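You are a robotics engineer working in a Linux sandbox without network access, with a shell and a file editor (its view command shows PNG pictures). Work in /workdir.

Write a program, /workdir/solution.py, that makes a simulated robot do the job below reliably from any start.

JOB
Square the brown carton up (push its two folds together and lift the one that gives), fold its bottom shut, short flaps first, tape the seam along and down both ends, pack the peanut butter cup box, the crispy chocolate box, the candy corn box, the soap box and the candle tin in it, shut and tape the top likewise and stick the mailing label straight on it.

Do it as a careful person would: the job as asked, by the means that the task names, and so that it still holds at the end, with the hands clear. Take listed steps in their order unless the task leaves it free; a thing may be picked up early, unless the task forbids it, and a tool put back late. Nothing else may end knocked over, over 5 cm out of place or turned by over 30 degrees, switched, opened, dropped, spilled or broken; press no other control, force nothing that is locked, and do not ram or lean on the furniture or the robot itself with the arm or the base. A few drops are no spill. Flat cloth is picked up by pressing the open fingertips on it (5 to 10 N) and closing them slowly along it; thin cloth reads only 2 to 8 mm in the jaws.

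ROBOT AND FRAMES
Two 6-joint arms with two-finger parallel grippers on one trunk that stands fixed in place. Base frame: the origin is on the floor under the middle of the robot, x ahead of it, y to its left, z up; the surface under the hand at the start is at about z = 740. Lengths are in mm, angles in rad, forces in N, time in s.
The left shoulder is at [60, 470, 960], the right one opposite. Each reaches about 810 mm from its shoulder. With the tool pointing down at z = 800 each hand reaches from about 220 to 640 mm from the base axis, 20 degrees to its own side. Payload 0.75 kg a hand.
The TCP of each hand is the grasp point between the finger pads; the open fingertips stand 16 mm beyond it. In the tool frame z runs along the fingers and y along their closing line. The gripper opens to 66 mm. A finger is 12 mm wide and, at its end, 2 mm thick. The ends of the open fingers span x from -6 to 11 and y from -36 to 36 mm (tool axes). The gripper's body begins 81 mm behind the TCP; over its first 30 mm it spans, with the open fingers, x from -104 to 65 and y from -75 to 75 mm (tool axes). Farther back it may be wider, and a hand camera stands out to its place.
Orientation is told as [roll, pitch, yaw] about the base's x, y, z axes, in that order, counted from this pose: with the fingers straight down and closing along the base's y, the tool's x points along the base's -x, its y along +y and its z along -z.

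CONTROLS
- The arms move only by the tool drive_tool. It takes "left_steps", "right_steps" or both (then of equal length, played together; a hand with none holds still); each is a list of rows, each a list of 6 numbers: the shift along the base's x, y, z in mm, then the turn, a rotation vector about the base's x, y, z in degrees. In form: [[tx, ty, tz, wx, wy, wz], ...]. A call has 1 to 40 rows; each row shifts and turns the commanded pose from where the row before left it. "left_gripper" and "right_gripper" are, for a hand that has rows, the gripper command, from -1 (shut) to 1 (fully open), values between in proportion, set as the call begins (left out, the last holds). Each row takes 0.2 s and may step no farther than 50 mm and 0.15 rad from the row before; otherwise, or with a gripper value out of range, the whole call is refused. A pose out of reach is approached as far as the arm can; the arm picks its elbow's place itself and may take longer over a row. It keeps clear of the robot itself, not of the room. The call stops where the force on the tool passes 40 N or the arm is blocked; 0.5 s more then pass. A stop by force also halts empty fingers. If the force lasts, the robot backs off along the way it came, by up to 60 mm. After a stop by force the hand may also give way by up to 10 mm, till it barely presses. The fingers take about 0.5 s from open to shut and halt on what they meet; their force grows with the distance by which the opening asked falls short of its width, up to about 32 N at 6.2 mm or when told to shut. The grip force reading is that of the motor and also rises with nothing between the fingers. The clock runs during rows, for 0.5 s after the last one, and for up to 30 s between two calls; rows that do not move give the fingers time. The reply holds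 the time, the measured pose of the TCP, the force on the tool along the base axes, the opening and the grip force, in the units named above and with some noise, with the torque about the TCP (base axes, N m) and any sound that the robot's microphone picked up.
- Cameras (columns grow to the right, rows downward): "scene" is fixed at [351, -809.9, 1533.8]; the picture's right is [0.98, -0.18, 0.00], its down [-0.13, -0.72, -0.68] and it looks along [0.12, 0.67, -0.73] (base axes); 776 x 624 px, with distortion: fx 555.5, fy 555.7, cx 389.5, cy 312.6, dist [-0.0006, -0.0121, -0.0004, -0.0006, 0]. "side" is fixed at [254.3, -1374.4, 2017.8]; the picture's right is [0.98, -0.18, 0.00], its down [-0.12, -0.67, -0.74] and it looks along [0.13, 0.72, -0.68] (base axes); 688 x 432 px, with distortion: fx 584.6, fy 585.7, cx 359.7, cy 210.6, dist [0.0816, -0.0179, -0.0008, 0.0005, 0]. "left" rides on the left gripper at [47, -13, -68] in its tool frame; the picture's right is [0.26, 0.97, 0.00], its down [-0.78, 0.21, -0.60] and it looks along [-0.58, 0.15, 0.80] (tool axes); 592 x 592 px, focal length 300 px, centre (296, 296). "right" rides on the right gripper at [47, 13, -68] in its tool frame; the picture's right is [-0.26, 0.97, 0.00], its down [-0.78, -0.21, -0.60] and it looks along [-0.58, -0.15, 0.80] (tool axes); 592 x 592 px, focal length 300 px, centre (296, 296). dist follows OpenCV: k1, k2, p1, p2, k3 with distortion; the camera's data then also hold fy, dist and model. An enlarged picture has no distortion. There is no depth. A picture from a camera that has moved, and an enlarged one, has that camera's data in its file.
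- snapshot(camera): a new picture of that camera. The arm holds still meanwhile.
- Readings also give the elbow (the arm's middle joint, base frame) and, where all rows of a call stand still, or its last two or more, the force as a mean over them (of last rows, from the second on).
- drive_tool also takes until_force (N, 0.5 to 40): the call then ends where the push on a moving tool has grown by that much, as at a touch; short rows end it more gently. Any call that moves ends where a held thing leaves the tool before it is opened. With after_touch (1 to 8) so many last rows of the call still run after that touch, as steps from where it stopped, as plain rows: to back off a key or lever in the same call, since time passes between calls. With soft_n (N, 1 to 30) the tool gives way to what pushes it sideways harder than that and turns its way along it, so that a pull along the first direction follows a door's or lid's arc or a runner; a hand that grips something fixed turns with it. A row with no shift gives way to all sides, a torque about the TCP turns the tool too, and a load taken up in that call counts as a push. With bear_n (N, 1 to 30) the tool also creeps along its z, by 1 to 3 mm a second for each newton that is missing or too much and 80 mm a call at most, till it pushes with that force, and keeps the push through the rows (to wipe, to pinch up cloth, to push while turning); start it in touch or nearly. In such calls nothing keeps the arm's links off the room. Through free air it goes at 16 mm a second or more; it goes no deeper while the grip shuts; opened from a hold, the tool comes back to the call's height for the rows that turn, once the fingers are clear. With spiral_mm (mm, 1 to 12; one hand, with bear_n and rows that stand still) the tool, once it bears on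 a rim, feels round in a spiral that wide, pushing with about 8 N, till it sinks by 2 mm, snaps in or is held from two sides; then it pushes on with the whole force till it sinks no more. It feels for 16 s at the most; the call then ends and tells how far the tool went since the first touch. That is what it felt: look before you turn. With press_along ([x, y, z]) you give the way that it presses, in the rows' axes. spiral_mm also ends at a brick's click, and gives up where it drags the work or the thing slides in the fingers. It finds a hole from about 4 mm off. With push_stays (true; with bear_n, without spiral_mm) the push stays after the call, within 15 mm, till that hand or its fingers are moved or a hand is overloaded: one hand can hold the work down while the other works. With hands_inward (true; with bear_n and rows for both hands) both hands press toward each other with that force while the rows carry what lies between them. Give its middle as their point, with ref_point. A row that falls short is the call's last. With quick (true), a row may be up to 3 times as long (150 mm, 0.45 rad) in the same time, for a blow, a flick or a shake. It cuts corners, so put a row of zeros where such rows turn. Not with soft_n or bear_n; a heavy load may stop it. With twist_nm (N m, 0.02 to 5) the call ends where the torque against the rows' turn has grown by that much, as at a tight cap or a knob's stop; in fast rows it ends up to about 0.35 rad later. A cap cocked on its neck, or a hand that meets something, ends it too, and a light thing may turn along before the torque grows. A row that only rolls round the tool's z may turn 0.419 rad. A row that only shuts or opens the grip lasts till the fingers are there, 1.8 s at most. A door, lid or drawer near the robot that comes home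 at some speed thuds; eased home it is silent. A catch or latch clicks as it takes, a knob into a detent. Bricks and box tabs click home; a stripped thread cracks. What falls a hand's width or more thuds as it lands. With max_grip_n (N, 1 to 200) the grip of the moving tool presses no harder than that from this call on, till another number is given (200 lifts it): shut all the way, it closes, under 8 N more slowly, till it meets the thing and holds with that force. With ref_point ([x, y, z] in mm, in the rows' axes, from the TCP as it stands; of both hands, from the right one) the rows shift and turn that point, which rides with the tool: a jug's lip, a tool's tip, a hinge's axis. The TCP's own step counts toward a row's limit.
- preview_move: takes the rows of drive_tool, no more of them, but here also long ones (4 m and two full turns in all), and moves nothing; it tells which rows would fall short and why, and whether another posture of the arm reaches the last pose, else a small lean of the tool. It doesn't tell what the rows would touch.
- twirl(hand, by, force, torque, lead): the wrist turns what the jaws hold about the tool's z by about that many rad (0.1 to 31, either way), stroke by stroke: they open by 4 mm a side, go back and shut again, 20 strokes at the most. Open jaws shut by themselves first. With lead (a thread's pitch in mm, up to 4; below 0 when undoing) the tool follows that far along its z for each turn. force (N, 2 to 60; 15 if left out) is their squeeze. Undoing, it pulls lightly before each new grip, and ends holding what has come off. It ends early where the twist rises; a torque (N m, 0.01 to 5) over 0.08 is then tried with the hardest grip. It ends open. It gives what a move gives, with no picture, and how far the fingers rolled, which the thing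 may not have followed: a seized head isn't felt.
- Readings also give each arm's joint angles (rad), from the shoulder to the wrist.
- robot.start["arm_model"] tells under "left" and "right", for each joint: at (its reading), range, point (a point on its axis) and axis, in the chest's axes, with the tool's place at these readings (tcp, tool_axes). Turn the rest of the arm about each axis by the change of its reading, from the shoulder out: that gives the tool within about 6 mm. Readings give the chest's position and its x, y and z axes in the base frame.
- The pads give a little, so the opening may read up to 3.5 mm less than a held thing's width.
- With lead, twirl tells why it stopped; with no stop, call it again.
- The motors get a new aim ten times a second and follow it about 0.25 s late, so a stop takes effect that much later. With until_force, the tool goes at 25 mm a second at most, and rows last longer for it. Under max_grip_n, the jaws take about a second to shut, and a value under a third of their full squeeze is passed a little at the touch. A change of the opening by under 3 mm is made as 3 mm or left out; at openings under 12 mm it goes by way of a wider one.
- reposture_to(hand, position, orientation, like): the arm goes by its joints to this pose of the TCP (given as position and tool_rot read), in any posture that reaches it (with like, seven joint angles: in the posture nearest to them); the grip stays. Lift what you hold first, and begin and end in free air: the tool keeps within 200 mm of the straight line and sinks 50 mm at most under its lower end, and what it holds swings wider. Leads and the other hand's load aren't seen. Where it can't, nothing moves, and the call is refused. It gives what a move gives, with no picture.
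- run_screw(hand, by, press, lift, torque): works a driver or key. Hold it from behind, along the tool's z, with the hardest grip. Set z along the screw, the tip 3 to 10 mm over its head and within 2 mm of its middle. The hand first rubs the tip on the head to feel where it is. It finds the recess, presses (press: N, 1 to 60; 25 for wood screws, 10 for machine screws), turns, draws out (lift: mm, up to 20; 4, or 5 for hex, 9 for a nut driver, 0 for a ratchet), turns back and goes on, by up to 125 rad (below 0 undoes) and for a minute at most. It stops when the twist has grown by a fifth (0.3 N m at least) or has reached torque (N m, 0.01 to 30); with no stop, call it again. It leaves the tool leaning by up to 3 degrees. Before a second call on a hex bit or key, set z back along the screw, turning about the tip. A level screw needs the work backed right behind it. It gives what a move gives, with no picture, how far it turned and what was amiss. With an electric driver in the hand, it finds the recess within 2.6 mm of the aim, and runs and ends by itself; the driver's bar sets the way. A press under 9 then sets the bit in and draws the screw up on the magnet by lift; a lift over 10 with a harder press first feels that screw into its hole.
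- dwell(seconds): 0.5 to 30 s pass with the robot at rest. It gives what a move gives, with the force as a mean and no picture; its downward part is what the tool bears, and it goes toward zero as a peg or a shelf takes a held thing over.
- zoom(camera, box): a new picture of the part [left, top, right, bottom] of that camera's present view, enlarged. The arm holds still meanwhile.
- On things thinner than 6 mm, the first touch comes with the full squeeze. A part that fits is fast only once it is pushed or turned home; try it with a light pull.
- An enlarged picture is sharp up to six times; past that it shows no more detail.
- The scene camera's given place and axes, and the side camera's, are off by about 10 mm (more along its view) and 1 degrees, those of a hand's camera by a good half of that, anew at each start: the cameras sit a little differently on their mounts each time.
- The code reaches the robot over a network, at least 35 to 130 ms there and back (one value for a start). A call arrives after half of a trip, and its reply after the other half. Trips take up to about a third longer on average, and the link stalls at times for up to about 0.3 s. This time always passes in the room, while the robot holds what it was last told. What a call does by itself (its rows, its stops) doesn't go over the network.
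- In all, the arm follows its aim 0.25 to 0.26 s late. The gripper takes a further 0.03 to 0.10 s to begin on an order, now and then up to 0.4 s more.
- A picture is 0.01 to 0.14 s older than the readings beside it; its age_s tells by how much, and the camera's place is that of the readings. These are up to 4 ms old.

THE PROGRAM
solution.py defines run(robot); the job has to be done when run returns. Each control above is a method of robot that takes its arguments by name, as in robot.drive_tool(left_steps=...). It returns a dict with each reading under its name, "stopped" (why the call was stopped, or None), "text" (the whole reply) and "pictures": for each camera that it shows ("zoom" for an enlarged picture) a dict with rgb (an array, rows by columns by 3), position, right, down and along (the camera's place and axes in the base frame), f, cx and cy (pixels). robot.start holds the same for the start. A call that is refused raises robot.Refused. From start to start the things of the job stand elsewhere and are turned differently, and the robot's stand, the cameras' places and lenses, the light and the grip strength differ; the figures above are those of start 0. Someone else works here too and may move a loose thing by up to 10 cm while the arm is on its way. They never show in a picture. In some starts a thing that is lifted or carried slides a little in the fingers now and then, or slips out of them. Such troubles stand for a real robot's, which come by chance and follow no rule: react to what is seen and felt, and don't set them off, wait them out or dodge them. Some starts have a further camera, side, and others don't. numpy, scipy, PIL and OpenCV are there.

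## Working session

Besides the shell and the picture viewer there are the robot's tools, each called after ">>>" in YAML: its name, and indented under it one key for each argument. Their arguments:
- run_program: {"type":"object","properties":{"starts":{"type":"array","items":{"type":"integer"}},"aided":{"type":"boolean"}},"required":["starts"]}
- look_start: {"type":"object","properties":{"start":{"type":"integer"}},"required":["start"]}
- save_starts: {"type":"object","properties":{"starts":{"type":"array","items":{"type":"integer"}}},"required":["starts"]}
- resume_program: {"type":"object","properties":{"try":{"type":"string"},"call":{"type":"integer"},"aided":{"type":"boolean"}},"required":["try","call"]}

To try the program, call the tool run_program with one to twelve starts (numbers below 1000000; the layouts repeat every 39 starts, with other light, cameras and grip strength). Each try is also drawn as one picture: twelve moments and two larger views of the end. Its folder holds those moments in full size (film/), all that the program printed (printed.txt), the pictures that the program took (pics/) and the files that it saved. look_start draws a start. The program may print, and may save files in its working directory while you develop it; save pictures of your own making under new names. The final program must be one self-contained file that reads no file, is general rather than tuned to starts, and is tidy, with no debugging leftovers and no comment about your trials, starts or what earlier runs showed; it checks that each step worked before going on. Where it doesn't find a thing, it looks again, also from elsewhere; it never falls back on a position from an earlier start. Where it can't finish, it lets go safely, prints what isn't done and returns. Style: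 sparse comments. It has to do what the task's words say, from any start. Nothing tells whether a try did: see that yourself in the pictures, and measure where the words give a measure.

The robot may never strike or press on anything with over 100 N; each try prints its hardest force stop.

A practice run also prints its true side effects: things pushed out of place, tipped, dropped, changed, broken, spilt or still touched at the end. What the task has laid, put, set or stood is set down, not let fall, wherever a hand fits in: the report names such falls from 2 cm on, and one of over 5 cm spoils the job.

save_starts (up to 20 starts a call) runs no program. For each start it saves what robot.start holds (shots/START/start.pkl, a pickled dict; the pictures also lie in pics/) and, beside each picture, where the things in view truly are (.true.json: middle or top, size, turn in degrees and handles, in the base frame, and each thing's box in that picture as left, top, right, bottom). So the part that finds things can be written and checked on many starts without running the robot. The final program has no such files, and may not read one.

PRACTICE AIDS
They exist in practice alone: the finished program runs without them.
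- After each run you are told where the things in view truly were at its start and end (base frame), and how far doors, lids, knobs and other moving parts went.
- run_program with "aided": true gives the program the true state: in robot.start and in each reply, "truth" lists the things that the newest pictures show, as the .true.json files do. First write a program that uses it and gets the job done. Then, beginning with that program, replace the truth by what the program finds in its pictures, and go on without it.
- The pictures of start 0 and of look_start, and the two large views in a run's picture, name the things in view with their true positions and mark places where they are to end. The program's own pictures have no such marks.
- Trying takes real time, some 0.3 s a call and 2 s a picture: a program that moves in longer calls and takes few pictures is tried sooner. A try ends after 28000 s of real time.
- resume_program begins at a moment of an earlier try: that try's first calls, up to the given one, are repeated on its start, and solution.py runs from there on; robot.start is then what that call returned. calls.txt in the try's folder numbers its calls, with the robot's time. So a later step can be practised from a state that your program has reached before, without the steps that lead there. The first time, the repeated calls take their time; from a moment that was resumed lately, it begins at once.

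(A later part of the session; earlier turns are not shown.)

View /workdir/v/a.png

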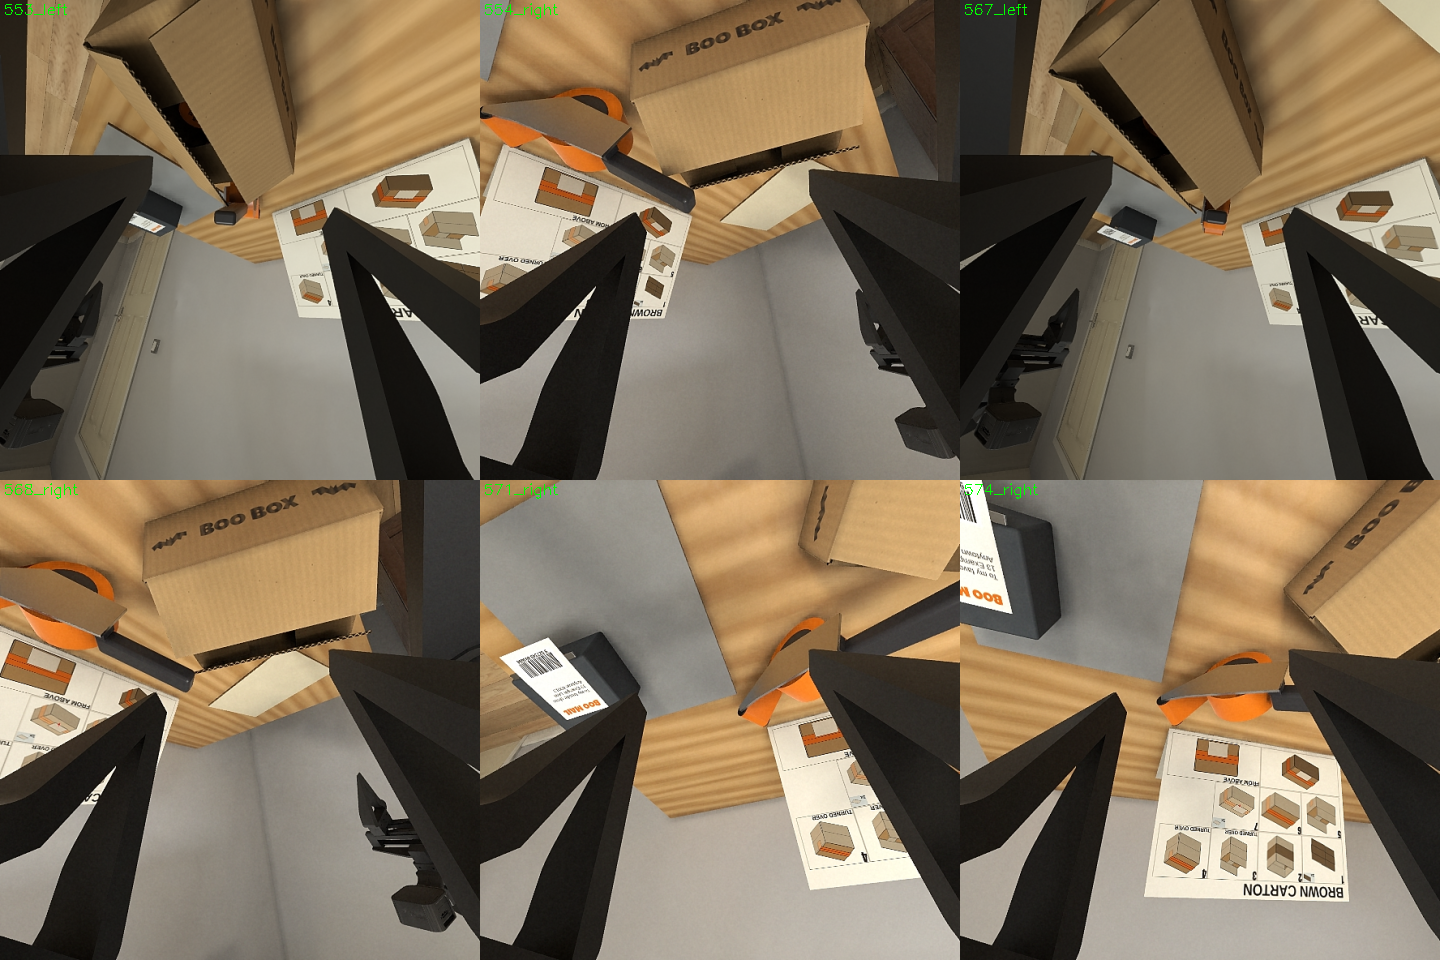

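```bash
cd /workdir && grep -n "def gun_model" -A26 src/c3_models.py; cat src/e2_finding.py | sed -n 1,75p; grep -n "def seek" -A26 src/f_job.py | head -40; sed -n 205,228p src/f_job.py; sed -n 40,138p src/e_plan.py
```

```text
193:def gun_model():
194-    handle, face = Block((-230, 33, GUN_Z), (64, 10, 14)), ROLL_AT + (GUN_Z + 24) * Z
195-    return Model([handle], [circle(face, ROLL), circle(face, 37.5), circle(face * Z + Z, ROLLER - 0.5)],
196-                 [Model([handle], dark=handle.top()[1::3])],
197-                 orange=circle(face, 46)[::2, 0], dark=np.r_[handle.top()[1::3], circle(face, 26)[::2, 0]])
198-
199-
200-def held_gun_model():
201-    blocks = [Drum(ROLL_AT, ROLL, 24), Drum(ZERO, ROLLER, 24), Block((-230, 33, 0), (64, 10, 14))]
202-    tape = np.concatenate([circle(ROLL_AT + z * Z, 50)[::4, 0] for z in (-19, 19)])
203-    return Model(blocks, [circle(ROLL_AT + 24 * Z, 37.5)], orange=tape)
204-
205-
206-def stuck_label_model(z):
207-    label = Block((0, 0, z), (*vec(*LABEL) / 2, 0.4))
208-    return Model([label], white=label.top(0.9))


# ---------------------------------------------------------------- finding things

Carton = collections.namedtuple('Carton', 'place shape slant angles')
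SHAPES = ['flat', 'tube', 'bottom up', 'on its side', 'upright']


def flap_angles(short, long):
    return {flap: short if flap[0] == 'short' else long for flap in FLAPS}


def found(views, model, guess, reach, turn, name, least=0.36):
    place = search(views, model, guess, reach, turn)
    if min(support(views, part, place) for part in [model, *model.parts]) < least:
        raise Trouble(f'the {name} is not to be seen')
    return place


def things_in(views):
    """The model and the place of each thing on the table."""
    things = {}

    def find(name, hands, model, guess, reach, turn, least=0.36):
        shown = [view for view in views if view.hand in hands]
        things[name] = model, found(shown, model, guess, reach, turn, name, least)
        return things[name][1]
    find('carton', HANDS, carton_model('flat', 2, flap_angles(0, 0)), Place(480, 0, 0), 220, 42, 0.26)
    treats = [find(treat.name, ['left'], treat_model(treat, BOARD), Place(520, 400, 0), 330, treat_turn(treat))
              for treat in TREATS]
    middle = Place(*np.mean([place.c[:2] for place in treats], 0), 0)
    find('treat board', ['left'], board_model(TREAT_BOARD), middle, 100, 90, 0.3)
    gun = find('tape gun', ['right'], gun_model(), Place(620, -380, 0), 260, 50)
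    find('label', ['right'], label_model(), Place(500, -450, 0), 260, 50)
    find('tool board', ['right'], board_model(TOOL_BOARD), gun.moved(-140), 100, 20, 0.3)
    return things


def table_edge_in(views, flat):
    def fit(x):
        model, places = table_edge_model(x, flat), np.array([(x, 0, yaw) for yaw in steps(-6, 6, 0.4)])
        merits = merit(views, model, places, 2)
        return merits.max(), model, Place(*places[merits.argmax()])
    _, model, place = max(map(fit, steps(PLATFORM_EDGE, 380, 2)), key=lambda result: result[0])
    if support(views, model, place) < 0.3:
        raise Trouble("the table's edge is not to be seen")
    return place


def fitted_carton(views, guess, reach, turn, kinds):
    """The carton near the guess that fits best, and the share of it that the pictures bear out."""
    place, shape, slant, angles = guess.place, guess.shape, guess.slant, dict(guess.angles)
    place = search(views, carton_model(shape, slant, angles), place, reach, turn)
    slants = {'flat': [2, 4, 6], 'tube': slant + np.arange(-10, 11, 2.5)}.get(shape, [88, 90, 92])
    for blur, step in ((2.5, 3), (1, 1.5)):
        for flap in [flap for flap in FLAPS if flap[0] in kinds]:
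            angles[flap] = best_value(views, lambda angle: carton_model(shape, slant, {**angles, flap: angle}), place,
                                      steps(-3, 102, step), blur)
        models = {s: carton_model(shape, s, angles) for s in slants}
        fits = {s: search(views, model, place, 12, 3) for s, model in models.items()}
        slant = max(fits, key=lambda s: merit(views, models[s], fits[s].values, 1)[0])
        place = fits[slant]
    return Carton(place, shape, slant, angles), support(views, models[slant], place)


def carton_in(views, expected, before, kinds):
    """The carton as expected, else in another shape that it can have come to; kinds are the flaps to measure."""
    carton, share = fitted_carton(views, expected, 50, 16, kinds)
    if share < 0.3:
        others = [expected, before]
        if before.shape in ('flat', 'tube'):
            others += [Carton(expected.place, 'tube' if slant > 8 else 'flat', slant, flap_angles(0, 0))
                       for slant in (4, 18, 36, 54, 72)]
        carton, share = max((fitted_carton(views, other, 150, 45, kinds * (other.shape in RIM)) for other in others),
                            key=lambda fit: fit[1])
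75:    def seek(self, hand, name, model, place, turn, heading):
76-        """Looks for a thing that may have been moved, from up to three sides."""
77-        views, target = [], place.world(model.top)
78-        for side in (0, 35, -35):
79-            pose = watching(hand, target, heading + side, 110, target[2] + max(240, model.length))
80-            self.swing({hand: raised(hand, pose, 850)}, **{hand + '_gripper': 1})
81-            views += self.look([hand])
82-            with contextlib.suppress(Trouble):
83-                return found(views, model, place, 130, turn, name, 0.5)
84-        return found(views, model, place, 260, turn, name)
85-
86-    def survey(self):
87-        """Calibrates the arms by their own pictures, and finds all things."""
88-        views = []
89-        for h in HANDS:
90-            self.reposture(h, station(h, 0))
91-        for index in range(len(STATIONS)):
92-            self.swing(by_hand(lambda h: station(h, index, self.attempt)), left_gripper=1, right_gripper=1)
93-            views += self.still_views()
94-        own = by_hand(lambda h: [view for view in views if view.hand == h])
95-        self.fingers = by_hand(lambda h: fingers_in(own[h]))
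96-        true = calibrated(views, self.fingers, by_hand(Calibration))
97-        self.wood = by_hand(lambda h: wood_in(own[h], self.fingers[h]))
98-        things = things_in([view.prepare(self.fingers[view.hand], self.wood[view.hand]) for view in views])
99-        for h, calibration in calibrated(views, self.fingers, true, things.values()).items():
100-            self.arms[h].recalibrate(calibration)
101-        places = {name: search(views, model, place, 8, 2, 1) for name, (model, place) in things.items()}
--
478:    def seek_treat(self, treat):
479-        place = self.bench.treats[treat]
480-        model, heading = treat_model(treat, self.bench.level(place)), bearing(SHOULDER['left'] - place.at())
481-        self.bench.treats[treat] = self.seek('left', treat.name, model, place, treat_turn(treat), heading)
482-
483-    def pick(self, treat):
484-        """Comes down on the treat, looking once more from just above it."""
485-        left, treats = self.arms['left'], self.bench.treats
486-        for _ in range(4):
487-            place, level = treats[treat], self.bench.level(treats[treat])
488-            pose, self.lean = self.bench.gripping(treat, self.box)
489-            if norm((left.goal.p - pose.p)[:2]) > 20 or left.goal.R[:, 1] @ pose.R[:, 1] < 0:
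        self.inspect()

    def twist(self, spot, distance, turn):
        """Takes the standing carton to the spot by two corners; without folded flaps to brace it, it would shear."""
        cage = functools.partial(caging, rim=self.rim, low=min(self.carton.angles.values()) < 30)
        for _ in range(3):
            box = self.box
            if box.near(spot, distance, turn):
                return
            self.approach(by_hand(lambda h: cage(h, box, out=22, above=10)))
            self.expect(place=spot)
            beyond = spot.moved(turn=np.clip(spot.yaw - box.yaw, -3, 3))
            self.move(by_hand(lambda h: cage(h, box)), speed=8)
            self.move(both(lambda h, share: cage(h, box.toward(beyond, share)), steps(0, 1, 0.1)[1:]), speed=10, turn=3)
            self.move(by_hand(lambda h: cage(h, beyond, out=25, above=10)), speed=12)
            self.inspect()

    def tip_over(self):
        """Clamps the carton between the hands and lays it on a long side; again if it has slid."""
        self.twist(self.bench.spot_for_bottom(), 25, 12)
        self.spot = self.bench.spot_for_packing()
        spot = self.bench.spot_for_lying(self.spot)
        self.carry_to_lie(spot, 0)
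        if self.carton.shape == 'on its side' and not self.box.near(spot, 40, 12):
class Bench:
    """What is known of the table and of the things on it."""

    def __init__(self, edge, boards, gun, label, treats):
        self.edge, self.boards, self.gun, self.label, self.treats = edge, boards, gun, label, treats

    def treat_outlines(self, but=None):
        return [(place, (t.length / 2, t.width / 2)) for t, place in self.treats.items() if t is not but]

    def crowding(self, place, half, overhang, margin=12):
        corners = place.corners(half)
        others = self.boards + self.treat_outlines() + [(self.gun.moved(-141, 50), (153, 62))]
        return [2 * excess for excess in [-overhang - self.edge.local(corners)[:, 0].min(),
                                          max(margin - apart(place, half, *other) for other in others)]]

    def room_to_stand(self, box, overhang):
        corners = box.corners(FOOTPRINT)
        return self.crowding(box, FOOTPRINT, overhang) + [2 * (PLATFORM_EDGE + 8 - corners[:, 0].min()),
                                                          (-8 - self.edge.local(corners)[:, 0].min()) / 10]

    def room_to_pinch(self, box, depth, spot):
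        style = pinch_style(spot, depth)
        corners = box.corners((HALF_DEPTH + FLAP, HALF_T))
        return [PLATFORM_EDGE + 8 - corners[:, 0].min()] + strains(
            both(lambda h, out: pinching(h, box, depth, style, out=out), (0, 62)))

    def room_to_fold(self, box, rim):
        return (strains(both(lambda h, angle: on_short_flap(h, box, rim, angle), (0, 150)))
                + strains(both(lambda h, angle: on_long_flap(h, box, rim, angle), (0,)))
                + strains(both(lambda h, out: caging(h, box, rim, out), (0,))))

    def room_to_set_down(self, box, depth):
        style = pinch_style(box, depth)
        return strains(both(lambda h, out: pinching(h, box, depth, style, 90, 12, out), (0,)))

    def middle(self, yaw=0):
        return Place(385, 0, yaw)

    def dragged(self, flat, spot):
        """Where the carton is pushed to while its walls rise, so that there is room to pinch it then."""
        shift = np.clip(flat.at(0, 85)[1] - spot.c[1], 105, 170)
        lack = max(self.room_to_pinch(flat.moved(0, 85 - shift), HALF_DEPTH + FLAP, spot))
        return flat.moved(np.interp(lack, [-30, 0, 90], [0, 30, 90]), -shift)

    def spot_for_flat(self, flat, spot):
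        def wishes(flat):
            end, fingers = self.dragged(flat, spot), (50, HALF_FLAT + 24)
            return (self.crowding(flat, (HALF_OPEN, HALF_FLAT), 70, 3) + self.crowding(flat, fingers, 70, 0)
                    + [2 * (ROLL - flat.moved(0, -HALF_FLAT - 30).gap((52, 30), self.gun.at(*ROLL_AT)))]
                    + [max(-apart(place, (42, HALF_FLAT + hand), *other) for other in self.treat_outlines())
                       for place, hand in ((flat, 88), (flat.toward(end, 0.8), 124), (end, 130))]
                    + [(flat.at(0, HALF_FLAT * side)[0] - 425) / 2 for side in (1, -1)]
                    + [(350 - flat.at(0, -HALF_FLAT)[0]) / 2]
                    + [strain('left', backing(flat, 2)), strain('left', backing(end, 90))]
                    + [strain('right', raising(flat, 2)), strain('right', raising(end, 137))]
                    + self.room_to_pinch(end.moved(0, 85), HALF_DEPTH + FLAP, spot))
        if max(wishes(flat)) <= 4:
            return flat
        return best_place(wishes, Place(405, flat.c[1], 0))

    def spot_for_bottom(self):
        return best_place(lambda box: self.room_to_stand(box, 30) + self.room_to_fold(box, RIM['bottom up'])
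                          + self.room_to_set_down(box, HALF_DEPTH + FLAP), self.middle())

    def spot_for_taping(self, now, rim):
        grasp, (first_end, seam, second_end) = Grasp(10), tape_track(rim + SKIN)
        track = [(-148, *first_end[0][1:]), seam[0], seam[2], (144, *second_end[0][1:]), second_end[-1]]

        def wishes(box):
            return (self.room_to_stand(box, 65) + self.room_to_stand(now.toward(box, 0.6), 80)
                    + [1.5 * (strain('right', grasp.rolling(box, *point[:3]), grasp.loads) + 10) for point in track]
                    + [strain('left', straddling(box, rim)), strain('left', steadying(box, rim))]
                    + strains(both(lambda h, out: caging(h, box, rim, out), (0,))))
        return best_place(wishes, self.middle(54))

    def spot_for_lying(self, spot):
        def wishes(box):
            return (self.crowding(box, (HALF_DEPTH + SKIN, HALF_T), 10) + self.crowding(box.moved(-43), (94, 124), 110)
                    + self.room_to_pinch(box, HALF_DEPTH + SKIN, spot)
                    + strains(both(lambda h, out: clamping(h, box, 90, out=out), (0,))))
        return best_place(wishes, Place(max(425, spot.c[0]), spot.c[1], 0))

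    def room_to_pack(self, box):
        return self.room_to_stand(box, 45) + [strain('left', stowing(treat, box, 42, 940)) for treat in TREATS[:2]]

    def spot_for_packing(self):
        def wishes(box):
            return (self.room_to_pack(box) + self.room_to_fold(box, RIM['upright'])
                    + self.room_to_set_down(box, HALF_DEPTH + SKIN)
                    + [122 - min(box.gap(FOOTPRINT, place.at()) for place in self.treats.values())])
        return best_place(wishes, self.middle())

    def spot_aside(self, now, pose):
        def wishes(box):
            return (self.room_to_pack(box) + [25 - clearance(box, pose), 3 * (330 - box.c[0])]
                    + strains(both(lambda h, out: caging(h, box, RIM['upright'], out, low=True), (0, 25))))
        return best_place(wishes, now)

    def grazed(self, poses):
```

```bash
cd /workdir && python3 dev/ends.py 143 261 262 264 279 280 281 282 283 284 286 287 | tr '\n' ';'; echo; cat dev/h.py; cat src/c1_things.py | head -50
```

```text
261 2;262 2;264 2;279 2;280 2;281 2;282 2;283 2;284 2;286 2;287 2;
"""harness: the real Job with logs; with aided runs also errors against the truth"""
import re,sys,os,pickle,time,traceback
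from sol import *
import sol
from truth import *
np.set_printoptions(precision=1, suppress=True, linewidth=220)
LOG=open('log.txt','a')
def log(*a): print(*a,file=LOG,flush=True)
sol.print=lambda *a: (log('  PRINT',*a),print(*a))
NOW=[None]
Place.__repr__=lambda s: f'({s.c[0]:.1f}, {s.c[1]:.1f}) turned {s.yaw:.1f}'
def rigid(A,B):
    a,b=A@(1,1j),B@(1,1j); r=((b-b.mean())*(a-a.mean()).conj()).sum(); r/=abs(r); t=b.mean()-r*a.mean()
    return Place(t.real,t.imag,np.degrees(np.angle(r)))
def carry(F,p): return Place(*F.world(p.c)[:2],p.yaw+F.yaw)
def wrapped(name,after):
    f=getattr(sol,name)
    def g(*a,**k):
        r=f(*a,**k); after(r,*a); return r
    setattr(sol,name,g)
def _found(p,views,model,guess,reach,turn,name,*a):
    s=NOW[0]
    if not s.bench:
        sup=min(support(views,m,p) for m in [model,*model.parts])
        if sup<(a[0] if a else .36)+.12: log(f'  weak {name} s{sup:.2f}')
        return
    T=s.seen; t=next((t for t in TREATS if t.name==name),None)
    q=true_treat(T,t) if t else true_gun(T) if name=='tape gun' else true_label(T)
    e=''
    if q and s.F: q=carry(s.F,q); d=q.local(p.c)[:2]; y=wrap(p.yaw-q.yaw,180)*(name!='candle tin'); e=f'err{d} {y:.1f}' if norm(d)>3.5 or abs(y)>2 or 'label' in name else ''
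    sup=support(views,model,p); mv=norm(p.c-guess.c)
    if e or mv>6 or sup<0.55 or s.verbose: log(f'  [{s.count}] {name[:9]} moved{guess.local(p.c)[:2]} {wrap(p.yaw-guess.yaw,180):.0f} s{sup:.2f}',e)
wrapped('found',_found)
wrapped('grasp_in',lambda g,*a: log(f'  grasp {g.pivot:.1f} {g.slide}'))
wrapped('hold_in',lambda h,*a: log('  hold',h.p-ON_LABEL.p,f'{np.degrees(to_rotvec(h.R@ON_LABEL.R.T))}'))
wrapped('bare_spots',lambda n,*a: log('  bare',n))
wrapped('fitted_carton',lambda r,*a: setattr(NOW[0],'share',max(r[1],NOW[0].share)))
class Stop(Exception): pass
class Watch(Job):
    verbose=False; until=None; F=None; share=0; peeks=False
    def __init__(s,robot,run=None,call=0):
        os.makedirs('st',exist_ok=True); os.makedirs('vw',exist_ok=True); s.count=call; s.seen={}; s.all={}; s.time=0; s.sounds=[]; NOW[0]=s
        if run: s.__dict__.update(pickle.load(open(f'/workdir/runs/{run}/st/{call}','rb'))); s.robot=robot
        else:
            Job.__init__(s,robot); s.cams={c:{**{k:v for k,v in p.items() if k!='rgb'},'shape':p['rgb'].shape} for c,p in robot.start['pictures'].items()}
        s.reply=robot.start
    def save(s): pickle.dump({k:v for k,v in s.__dict__.items() if k not in('robot','reply','until','verbose','peeks')},open(f'st/{s.count}','wb'))
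    def drive(s,paths,**k):
        try: Job.drive(s,paths,**k)
        finally:
            with open('rec.pkl','ab') as f:
                fr=[x for x in traceback.extract_stack() if x.filename.endswith('sol.py') and x.name in vars(Job)]
                for h in paths:
                    a=s.arms[h]; g=paths[h][-1]
                    pickle.dump(dict(n=s.count,h=h,q=a.angles,tip=a.tip,goal=g.at(a.point),F=g.F,R=a.pose.R,GR=g.R,force=s.reply.get(h+'_force'),opening=a.opening,trim=a.trim,heard=s.reply.get('heard'),
                        box=s.box and s.box.values,where='/'.join(x.name for x in fr[-2:]),line=fr[-1].lineno if fr else 0,t=s.time),f)
    def call(s,control,**k):
        r=Job.call(s,control,**k); s.count+=1
        if control!='snapshot': s.reply=r; s.time=r['time']; s.seen={}
        s.seen.update(names(r.get('truth'))); s.all.update(s.seen); s.truth=r.get('truth')
        if r.get('stopped'): log('  STOP',s.count,'/'.join(x.name for x in traceback.extract_stack() if x.name in vars(Job) and x.name[:4]!='work'),r['stopped'][:110])
        if control!='snapshot':
            odd=[l for l in r['text'].split('\n') if l.strip() and not re.match(r'(time|left_|right_|(left|right) joints allow|chest|heard|truth|stopped in|stops so far)',l.strip())]
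            if odd and not r.get('stopped'): log('  TEXT',s.count,'/'.join(x.name for x in traceback.extract_stack() if x.name in vars(Job) and x.name[:4]!='work'),' / '.join(odd).replace('out of reach, approached as far as the arm can','OOR')[:170])
            if s.verbose: open('texts.txt','a').write(f"#{s.count} {[k for k in r]}\n{r['text']}\n")
        if r.get('heard'): s.sounds.append(f"{s.count}:{r['heard'].replace('rip','r').replace(', ','').replace('snap','S')}")
        return r
    def snapshot(s,h):
        v=Job.snapshot(s,h); v.n=s.count
        pickle.dump(({k:x for k,x in v.__dict__.items() if k!='rgb'},s.truth,s.carton,s.expected,s.kinds),open(f'vw/{s.count:03d}','wb')); return v
    def inspect(s):
        s.share=0; e=s.expected; kinds=s.kinds
        try: V=Job.inspect(s)
        except Trouble: log('  unseen',f's{s.share:.2f}'); raise
        c=s.carton; T=s.seen
        if s.F is None and s.all:
            A=s.all; Q=[(true_treat(A,t),p) for t,p in s.bench.treats.items()]+[(true_label(A),s.bench.label),(true_box(A,'flat',None)[0],e.place)]
            Q=[(a.c[:2],b.c[:2]) for a,b in Q if a]; s.F=rigid(*map(np.array,zip(*Q))); log('  frame',s.F,'edge',s.bench.edge)
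        o=f'  [{s.count}] {c.shape[:4]} {c.place.values} d{e.place.local(c.place.c)[:2]} {c.place.yaw-e.place.yaw:.0f} sl{c.slant:.0f} '+' '.join(f'{k[0][0]}{k[1][0].upper()}{c.angles[k]:.0f}' for k in FLAPS if k[0] in kinds)+f' s{s.share:.2f}'+'*'*(len(V)//2-1)
        try: r=s.F and true_box(T,c.shape,c.place)
        except Exception: r=None
        if r:
            q=carry(s.F,r[0]); d=q.local(c.place.c)[:2]; y=wrap(c.place.yaw-q.yaw,180); w=T.get(C+' left wall',{}).get('now',c.slant)
            if norm(d)>3 or abs(y)>1.5 or min(abs(w-c.slant),abs(180-w-c.slant))>4: o+=f' ERR{d} {y:.1f} wall{w:.0f}'
            o+=''.join(f' TRUE {k[0][0]}{k[1][0].upper()}{v:.0f}' for k,v in r[1].items() if k[0] in kinds and abs(v-c.angles[k])>5 and not(k[0]=='long' and v>85))
        if norm(e.place.c-c.place.c)>2 or kinds or 'ERR' in o or s.share<.3 or s.verbose: log(o)
        return V
    def work_on(s,name,action):
        if s.until and s.until in name and not s.attempt: raise Stop
        s.save(); log(f'-- {name}{" #%d"%s.attempt*bool(s.attempt)} @{s.count} t={s.time:.0f}'); s.sounds=[]
        r=Job.work_on(s,name,action)
        if s.sounds: log('  heard',' '.join(s.sounds)[:500])
        if s.peeks: s.peek(name.replace(' ','_').replace("'",''))
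        return r
    def let_go(s):
        s.status('let_go'); Job.let_go(s)
    def go(s,until=None):
        s.until=until
        try: r=s.work(); log('END',r or 'DONE',f'@{s.count} t={s.time:.0f}')
        except Stop: s.save(); log('END until',s.count)
        except Exception: log('END crash',traceback.format_exc()[-900:])
    def status(s,tag='',hands=HANDS):
        t=f'  [{s.count}] {tag}'
        for h in hands:
            a=s.arms[h]; t+=f' | {h[0]} {a.tip} e{-a.error} F{np.array(s.reply.get(h+"_force",0))} o{a.opening}'
        log(t)
    def peek(s,tag='',cam='scene',at=(430,0,830),r=330):
        c=s.cams[cam]; P=(vec(*at)-c['position'])@np.column_stack([c['right'],c['down'],c['along']]); u=P[:2]/P[2]*c['f']+(c['cx'],c['cy']); k=r*c['f']/norm(P); H,W=c['shape'][:2]
        box=[int(max(0,u[0]-k)),int(max(0,u[1]-k*.8)),int(min(W,u[0]+k)),int(min(H,u[1]+k*.8))]
        r=s.robot.zoom(camera=cam,box=box); s.count+=1
        cv2.imwrite(f'p{s.count:03d}_{tag}.png',r['pictures']['zoom']['rgb'][:,:,::-1]); s.seen.update(names(r.get('truth')))


# ---------------------------------------------------------------- the things

TABLE, BOARD = 740, 746
PLATFORM_EDGE, PLATFORM_TOP = 182, 833
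TOOL_BOARD, TREAT_BOARD = (165, 140), (160, 100)
HALF_N, HALF_T, HALF_DEPTH, SKIN, FLAP = 86.5, 121.5, 50.5, 2, 86
HALF_FLAT, HALF_OPEN = 205, 137
FOOTPRINT = (HALF_N + SKIN, HALF_T + SKIN)
RIM = {'bottom up': 927, 'upright': 843}
HEIGHT = {'flat': 760, 'tube': 917, 'bottom up': 1013, 'on its side': 917, 'upright': 929}
GUN_Z, ROLLER, ROLL, ROLL_AT = 775, 12.5, 54, vec(-105, 59.5, 0)
LABEL, LABEL_Z = (114, 76), 821

Treat = collections.namedtuple('Treat', 'name length width height colour n t base offset lean')
TREATS = [Treat('peanut butter cup box', 110, 52, 28, 'teal', -33, 32, 0, 0, 0),
          Treat('crispy chocolate box', 105, 50, 26, 'green', 33, 42, 0, 0, 0),
          Treat('candy corn box', 85, 50, 30, 'yellow', 33, 42, 26, 0, 0),
          Treat('soap box', 75, 50, 30, 'purple', -33, 70, 28, 17, 0),
          Treat('candle tin', 54, 54, 36, 'orange', -33, 0, 28, 0, 8)]


class Place:
    """A spot on the table with a heading. The carton's axes are n (across the seam), t (along it) and z."""

    def __init__(self, x, y, yaw):
        self.c, self.yaw, self.R = vec(x, y, 0), yaw, rot(Z, yaw)
        self.n, self.t = self.R[:, 0], self.R[:, 1]

    @property
    def values(self):
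        return vec(*self.c[:2], self.yaw)

    def at(self, n=0, t=0, z=0):
        return self.c + self.R @ vec(n, t, z)

    def world(self, points):
        return self.c + points @ self.R.T

    def local(self, points):
        return (points - self.c) @ self.R

    def moved(self, n=0, t=0, turn=0):
        return Place(*self.at(n, t)[:2], self.yaw + turn)

    def toward(self, other, share):
        return Place(*(self.values + (other.values - self.values) * share))

    def near(self, other, distance, turn):
```

View /workdir/v/a.png

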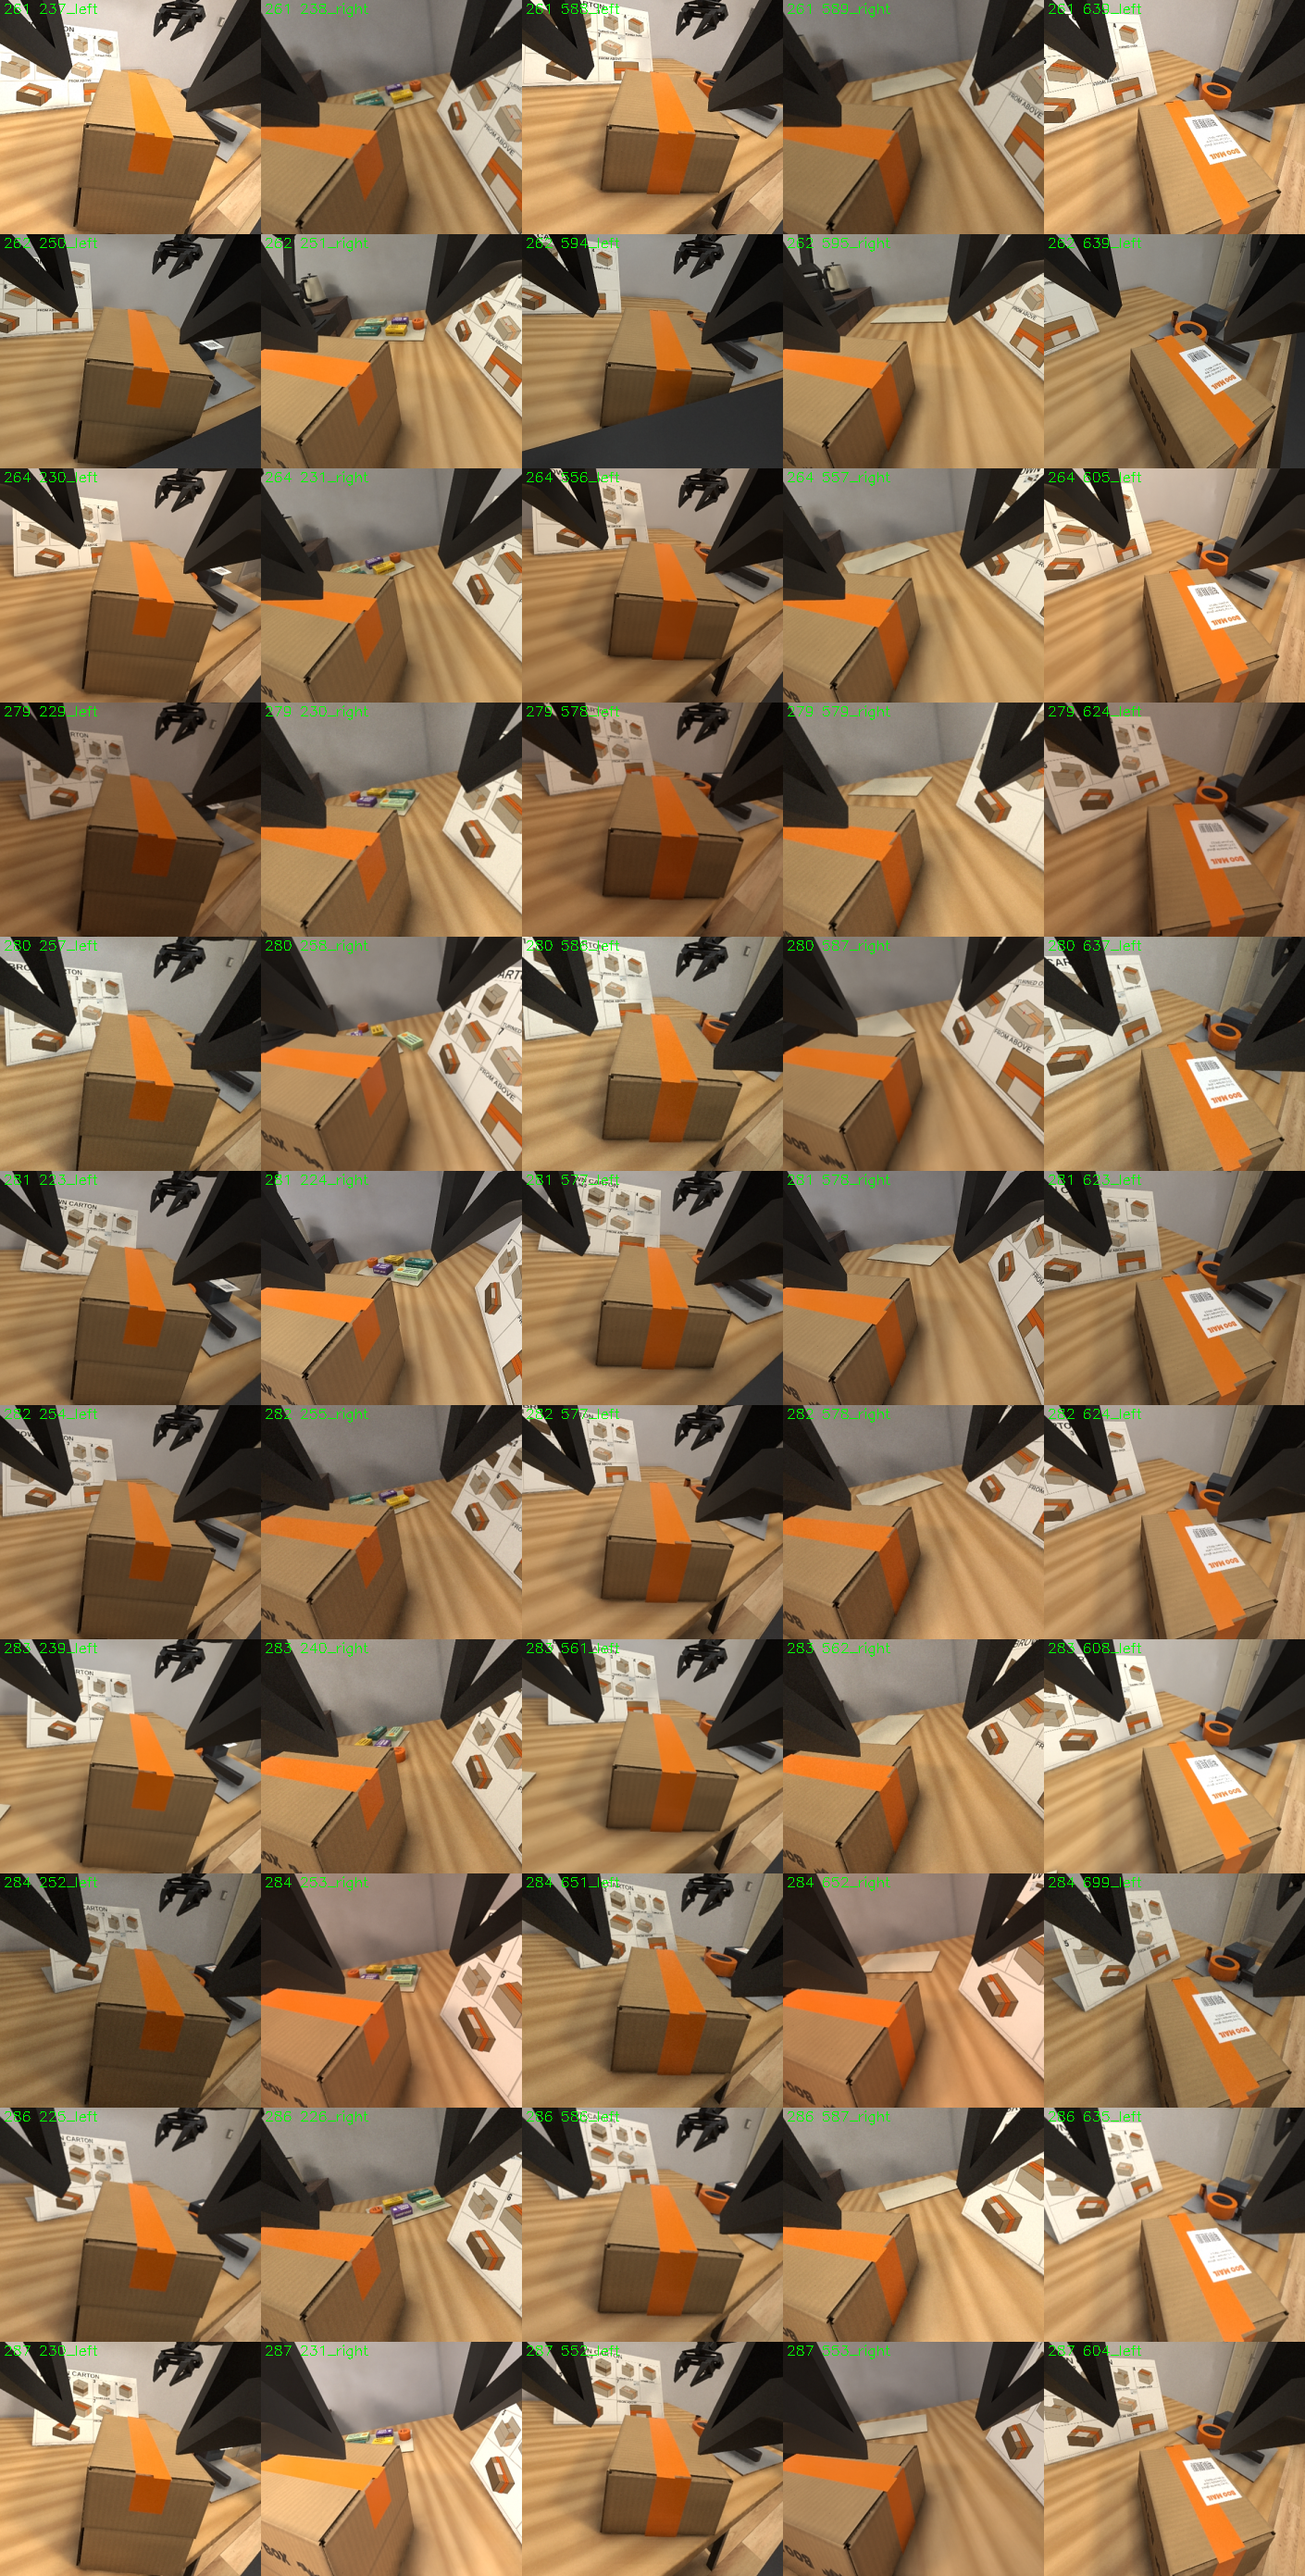

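```bash
cd /workdir && sed -n 1,150p src/c3_models.py; sed -n 75,98p src/e2_finding.py; grep -n "class Place" -A48 src/a_geometry.py
```

```text
# ---------------------------------------------------------------- models, and how they fit the pictures

class Block:
    def __init__(self, centre, half, axes=np.eye(3)):
        self.centre, self.half, self.axes = vec(*centre), vec(*half), axes

    def edges(self):
        """Points along the edges, each with a second one that gives the direction."""
        found = []
        for k in np.flatnonzero(self.half > 5):
            along = np.roll(vec(1, 0, 0), k) * self.half
            count = int(np.ceil(self.half[k] / 4))
            line = ((np.arange(count) * 2 + 1) / count - 1)[:, None] * along
            corners = np.roll(vec([0, 1, 1], [0, 1, -1], [0, -1, 1], [0, -1, -1]), k, 1) * self.half
            points = (corners[:, None] + line).reshape(-1, 3)
            found.append(np.stack([points, points + unit(along)], 1))
        return self.centre + np.concatenate(found) @ self.axes.T

    def hides(self, points, eye):
        start, way = (eye - self.centre) @ self.axes, (points - eye) @ self.axes + 1e-9
        a, b = (0.3 - self.half - start) / way, (self.half - 0.3 - start) / way
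        enters, leaves = np.minimum(a, b).max(1), np.maximum(a, b).min(1)
        return (enters < leaves) & (enters < 1) & (leaves > 0)

    def top(self, share=0.75):
        """Points spread over the upper face."""
        grid = [(x, y, 1) for x in np.linspace(-share, share, 5) for y in np.linspace(-share, share, 3)]
        return self.centre + (np.array(grid) * self.half) @ self.axes.T


def circle(centre, radius):
    angles = steps(0, 360, 460 / radius)[1:, None] + vec(0, 1)
    return vec(*centre) + radius * np.stack([cos(angles), sin(angles), 0 * angles], -1)


class Drum(Block):
    def __init__(self, centre, radius, half_height):
        super().__init__(centre, (0.75 * radius, 0.75 * radius, half_height))
        self.radius = radius

    def edges(self):
        return np.concatenate([circle(self.centre + s * self.half * Z, self.radius) for s in (1, -1)])


class Model:
    """A thing's blocks, further edges and coloured spots, in its own axes; its parts have to be seen by themselves."""

    def __init__(self, blocks=(), edges=(), parts=(), **spots):
        self.blocks, self.parts, self.spots = blocks, parts, spots
        self.edges = np.concatenate([block.edges() for block in blocks] + list(edges))
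        points = self.edges[:, 0]
        self.radius = np.sqrt((points[:, :2] ** 2).sum(1).mean())
        self.length = np.ptp(points[:, 0])
        self.top = vec(*(points.min(0) + points.max(0))[:2] / 2, points[:, 2].max())

    def seen_edges(self, eye):
        hidden = [block.hides(self.edges[:, 0], eye) for block in self.blocks]
        return self.edges[~np.any(hidden + [np.zeros(len(self.edges), bool)], 0)]


def evidence(views, model, places, blur, thin=1):
    """For each place (x, y, yaw): how many of the model's points the pictures bear out, and how many are in view."""
    found, seen = np.zeros((2, len(places)))
    c, s, zero = cos(places[:, 2]), sin(places[:, 2]), np.zeros(len(places))
    moves = np.array([[c, -s, zero, places[:, 0]], [s, c, zero, places[:, 1]], [zero, zero, zero + 1, zero]])
    for view in views:
        eye = Place(*places.mean(0)).local(view.eye.p)
        camera = np.float32(view.eye.R.T @ (moves.transpose(2, 0, 1) - view.eye.p[:, None] * (0, 0, 0, 1)))

        def pixels(points):
            return view.pixels(*(camera[..., :3] @ np.float32(points.T) + camera[..., 3:]).transpose(1, 0, 2))
        edges = model.seen_edges(eye)[::thin]
        if len(edges):
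            at = pixels(edges[:, 0])
            level = int(np.clip(np.log2(blur * view.f / norm(edges[:, 0].mean(0) - eye)) + 0.5, 0, 4))
            found += view.line_at(at, pixels(edges[:, 1]) - at, level).sum(1)
            seen += sample(view.free, at).sum(1)
        for colour, points in model.spots.items():
            weight = max(2, 2 * blur - 2) / thin
            found += weight * view.colour_at(pixels(points), colour).sum(1)
            seen += weight * sample(view.free, pixels(points)).sum(1)
    return found, seen


def merit(views, model, places, blur, thin=1):
    found, seen = evidence(views, model, np.reshape(places, (-1, 3)), blur, thin)
    return found - 0.2 * seen


def support(views, model, place):
    """The share of the model that the pictures bear out."""
    found, seen = evidence(views, model, place.values[None], 1.5)
    return found[0] / max(seen[0], 0.4 * len(model.edges))


def around(values, reach, turn, step, radius):
    spans = [step * np.arange(-int(r / step), int(r / step) + 1) for r in (reach, reach, np.radians(turn) * radius)]
    return values + np.stack(np.meshgrid(*spans), -1).reshape(-1, 3) * (1, 1, np.degrees(1 / radius))


def refined(views, model, values, step, turning=True):
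    while step > 0.4:
        step /= 2
        places = around(values, 2.01 * step, np.degrees(2.01 * step / model.radius) * turning, step, model.radius)
        values = places[merit(views, model, places, max(step, 1)).argmax()]
    return values


def search(views, model, guess, reach, turn, tries=3):
    """The place within reach and turn of the guess that the pictures bear out best."""
    step = np.clip(reach / 4, 4, 10)
    places = around(guess.values, reach, turn, step, model.radius)
    parts = np.array_split(places, len(places) // 3000 + 1)
    merits = np.concatenate([merit(views, model, part, 0.8 * step, 1 + len(model.edges) // 150) for part in parts])
    results = []
    for _ in range(tries):
        best = places[merits.argmax()]
        results.append(refined(views, model, best, step, turn > 0))
        merits[norm((places - best) * (1, 1, np.radians(model.radius)), axis=1) < 2.5 * step] = -np.inf
    best = Place(*max(results, key=lambda values: merit(views, model, values, 1)[0]))
    slid = np.array([best.moved(*shift).values for d in range(-18, 19) for shift in ((d, 0), (0, d))])
    return Place(*refined(views, model, slid[merit(views, model, slid, 1).argmax()], 1, turn > 0))


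def best_value(views, make, place, values, blur):
    """The value for which the model that is made from it fits best."""
    return max(values, key=lambda value: merit(views, make(value), place.values, blur)[0])


def best_pose(views, model, make, values):
    """The values, within 15 of those given, for which the model fits best at the pose that is made from them."""
    offsets = np.array(list(itertools.product(range(-2, 3), repeat=len(values))))
    for step in (4, 2, 1, 0.5):
        values = max(values + step * offsets,
                     key=lambda v: merit([view.within(make(*v)) for view in views], model, ZERO, max(step, 1))[0])
    return values, support([view.within(make(*values)) for view in views], model, Place(0, 0, 0))


FLAPS = list(itertools.product(('short', 'long'), HANDS))


def carton_model(shape, slant, angles):
    """The twelve plates; the angles are those of the flaps at the upper or the near end."""
    standing, blocks = shape in RIM, []
    turn = np.eye(3) if standing else rot(Y, -90)
    centre = Z * (RIM[shape] - HALF_DEPTH if standing else TABLE + 4 + 85 * sin(slant))
    skew, other_end = vec(sin(slant), -cos(slant), 0), 90 * (shape in ('on its side', 'upright'))
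    for kind, hand in FLAPS:
                            key=lambda fit: fit[1])
    return carton if share > 0.25 else None


def grasp_in(views, tool):
    def grasp(turn, x, z):
        return Grasp(0.6 * turn, vec(x, 0, z))
    values, share = best_pose(views, held_gun_model(), lambda *values: grasp(*values).gun(tool), vec(14, 5, 4))
    if share < 0.3:
        raise Trouble('the tape gun does not sit in the hand as it should')
    return grasp(*values)


def hold_in(views, tool):
    """The tool's pose in the axes of the label that it holds."""
    def label(x, y, turn, droop=0):
        bent = placed(vec(-30, 0, 0), rot(Y, 0.8 * droop), point=-30 * X)
        return tool @ ON_LABEL.reverse @ Pose(vec(x, y, 0), rot(Z, turn)) @ bent
    values, share = best_pose(views, stuck_label_model(0), label, vec(6, 5, 0, 14))
    if share < 0.35:
        raise Trouble('the label is not in the hand')
    return label(*values[:3]).reverse @ tool
```

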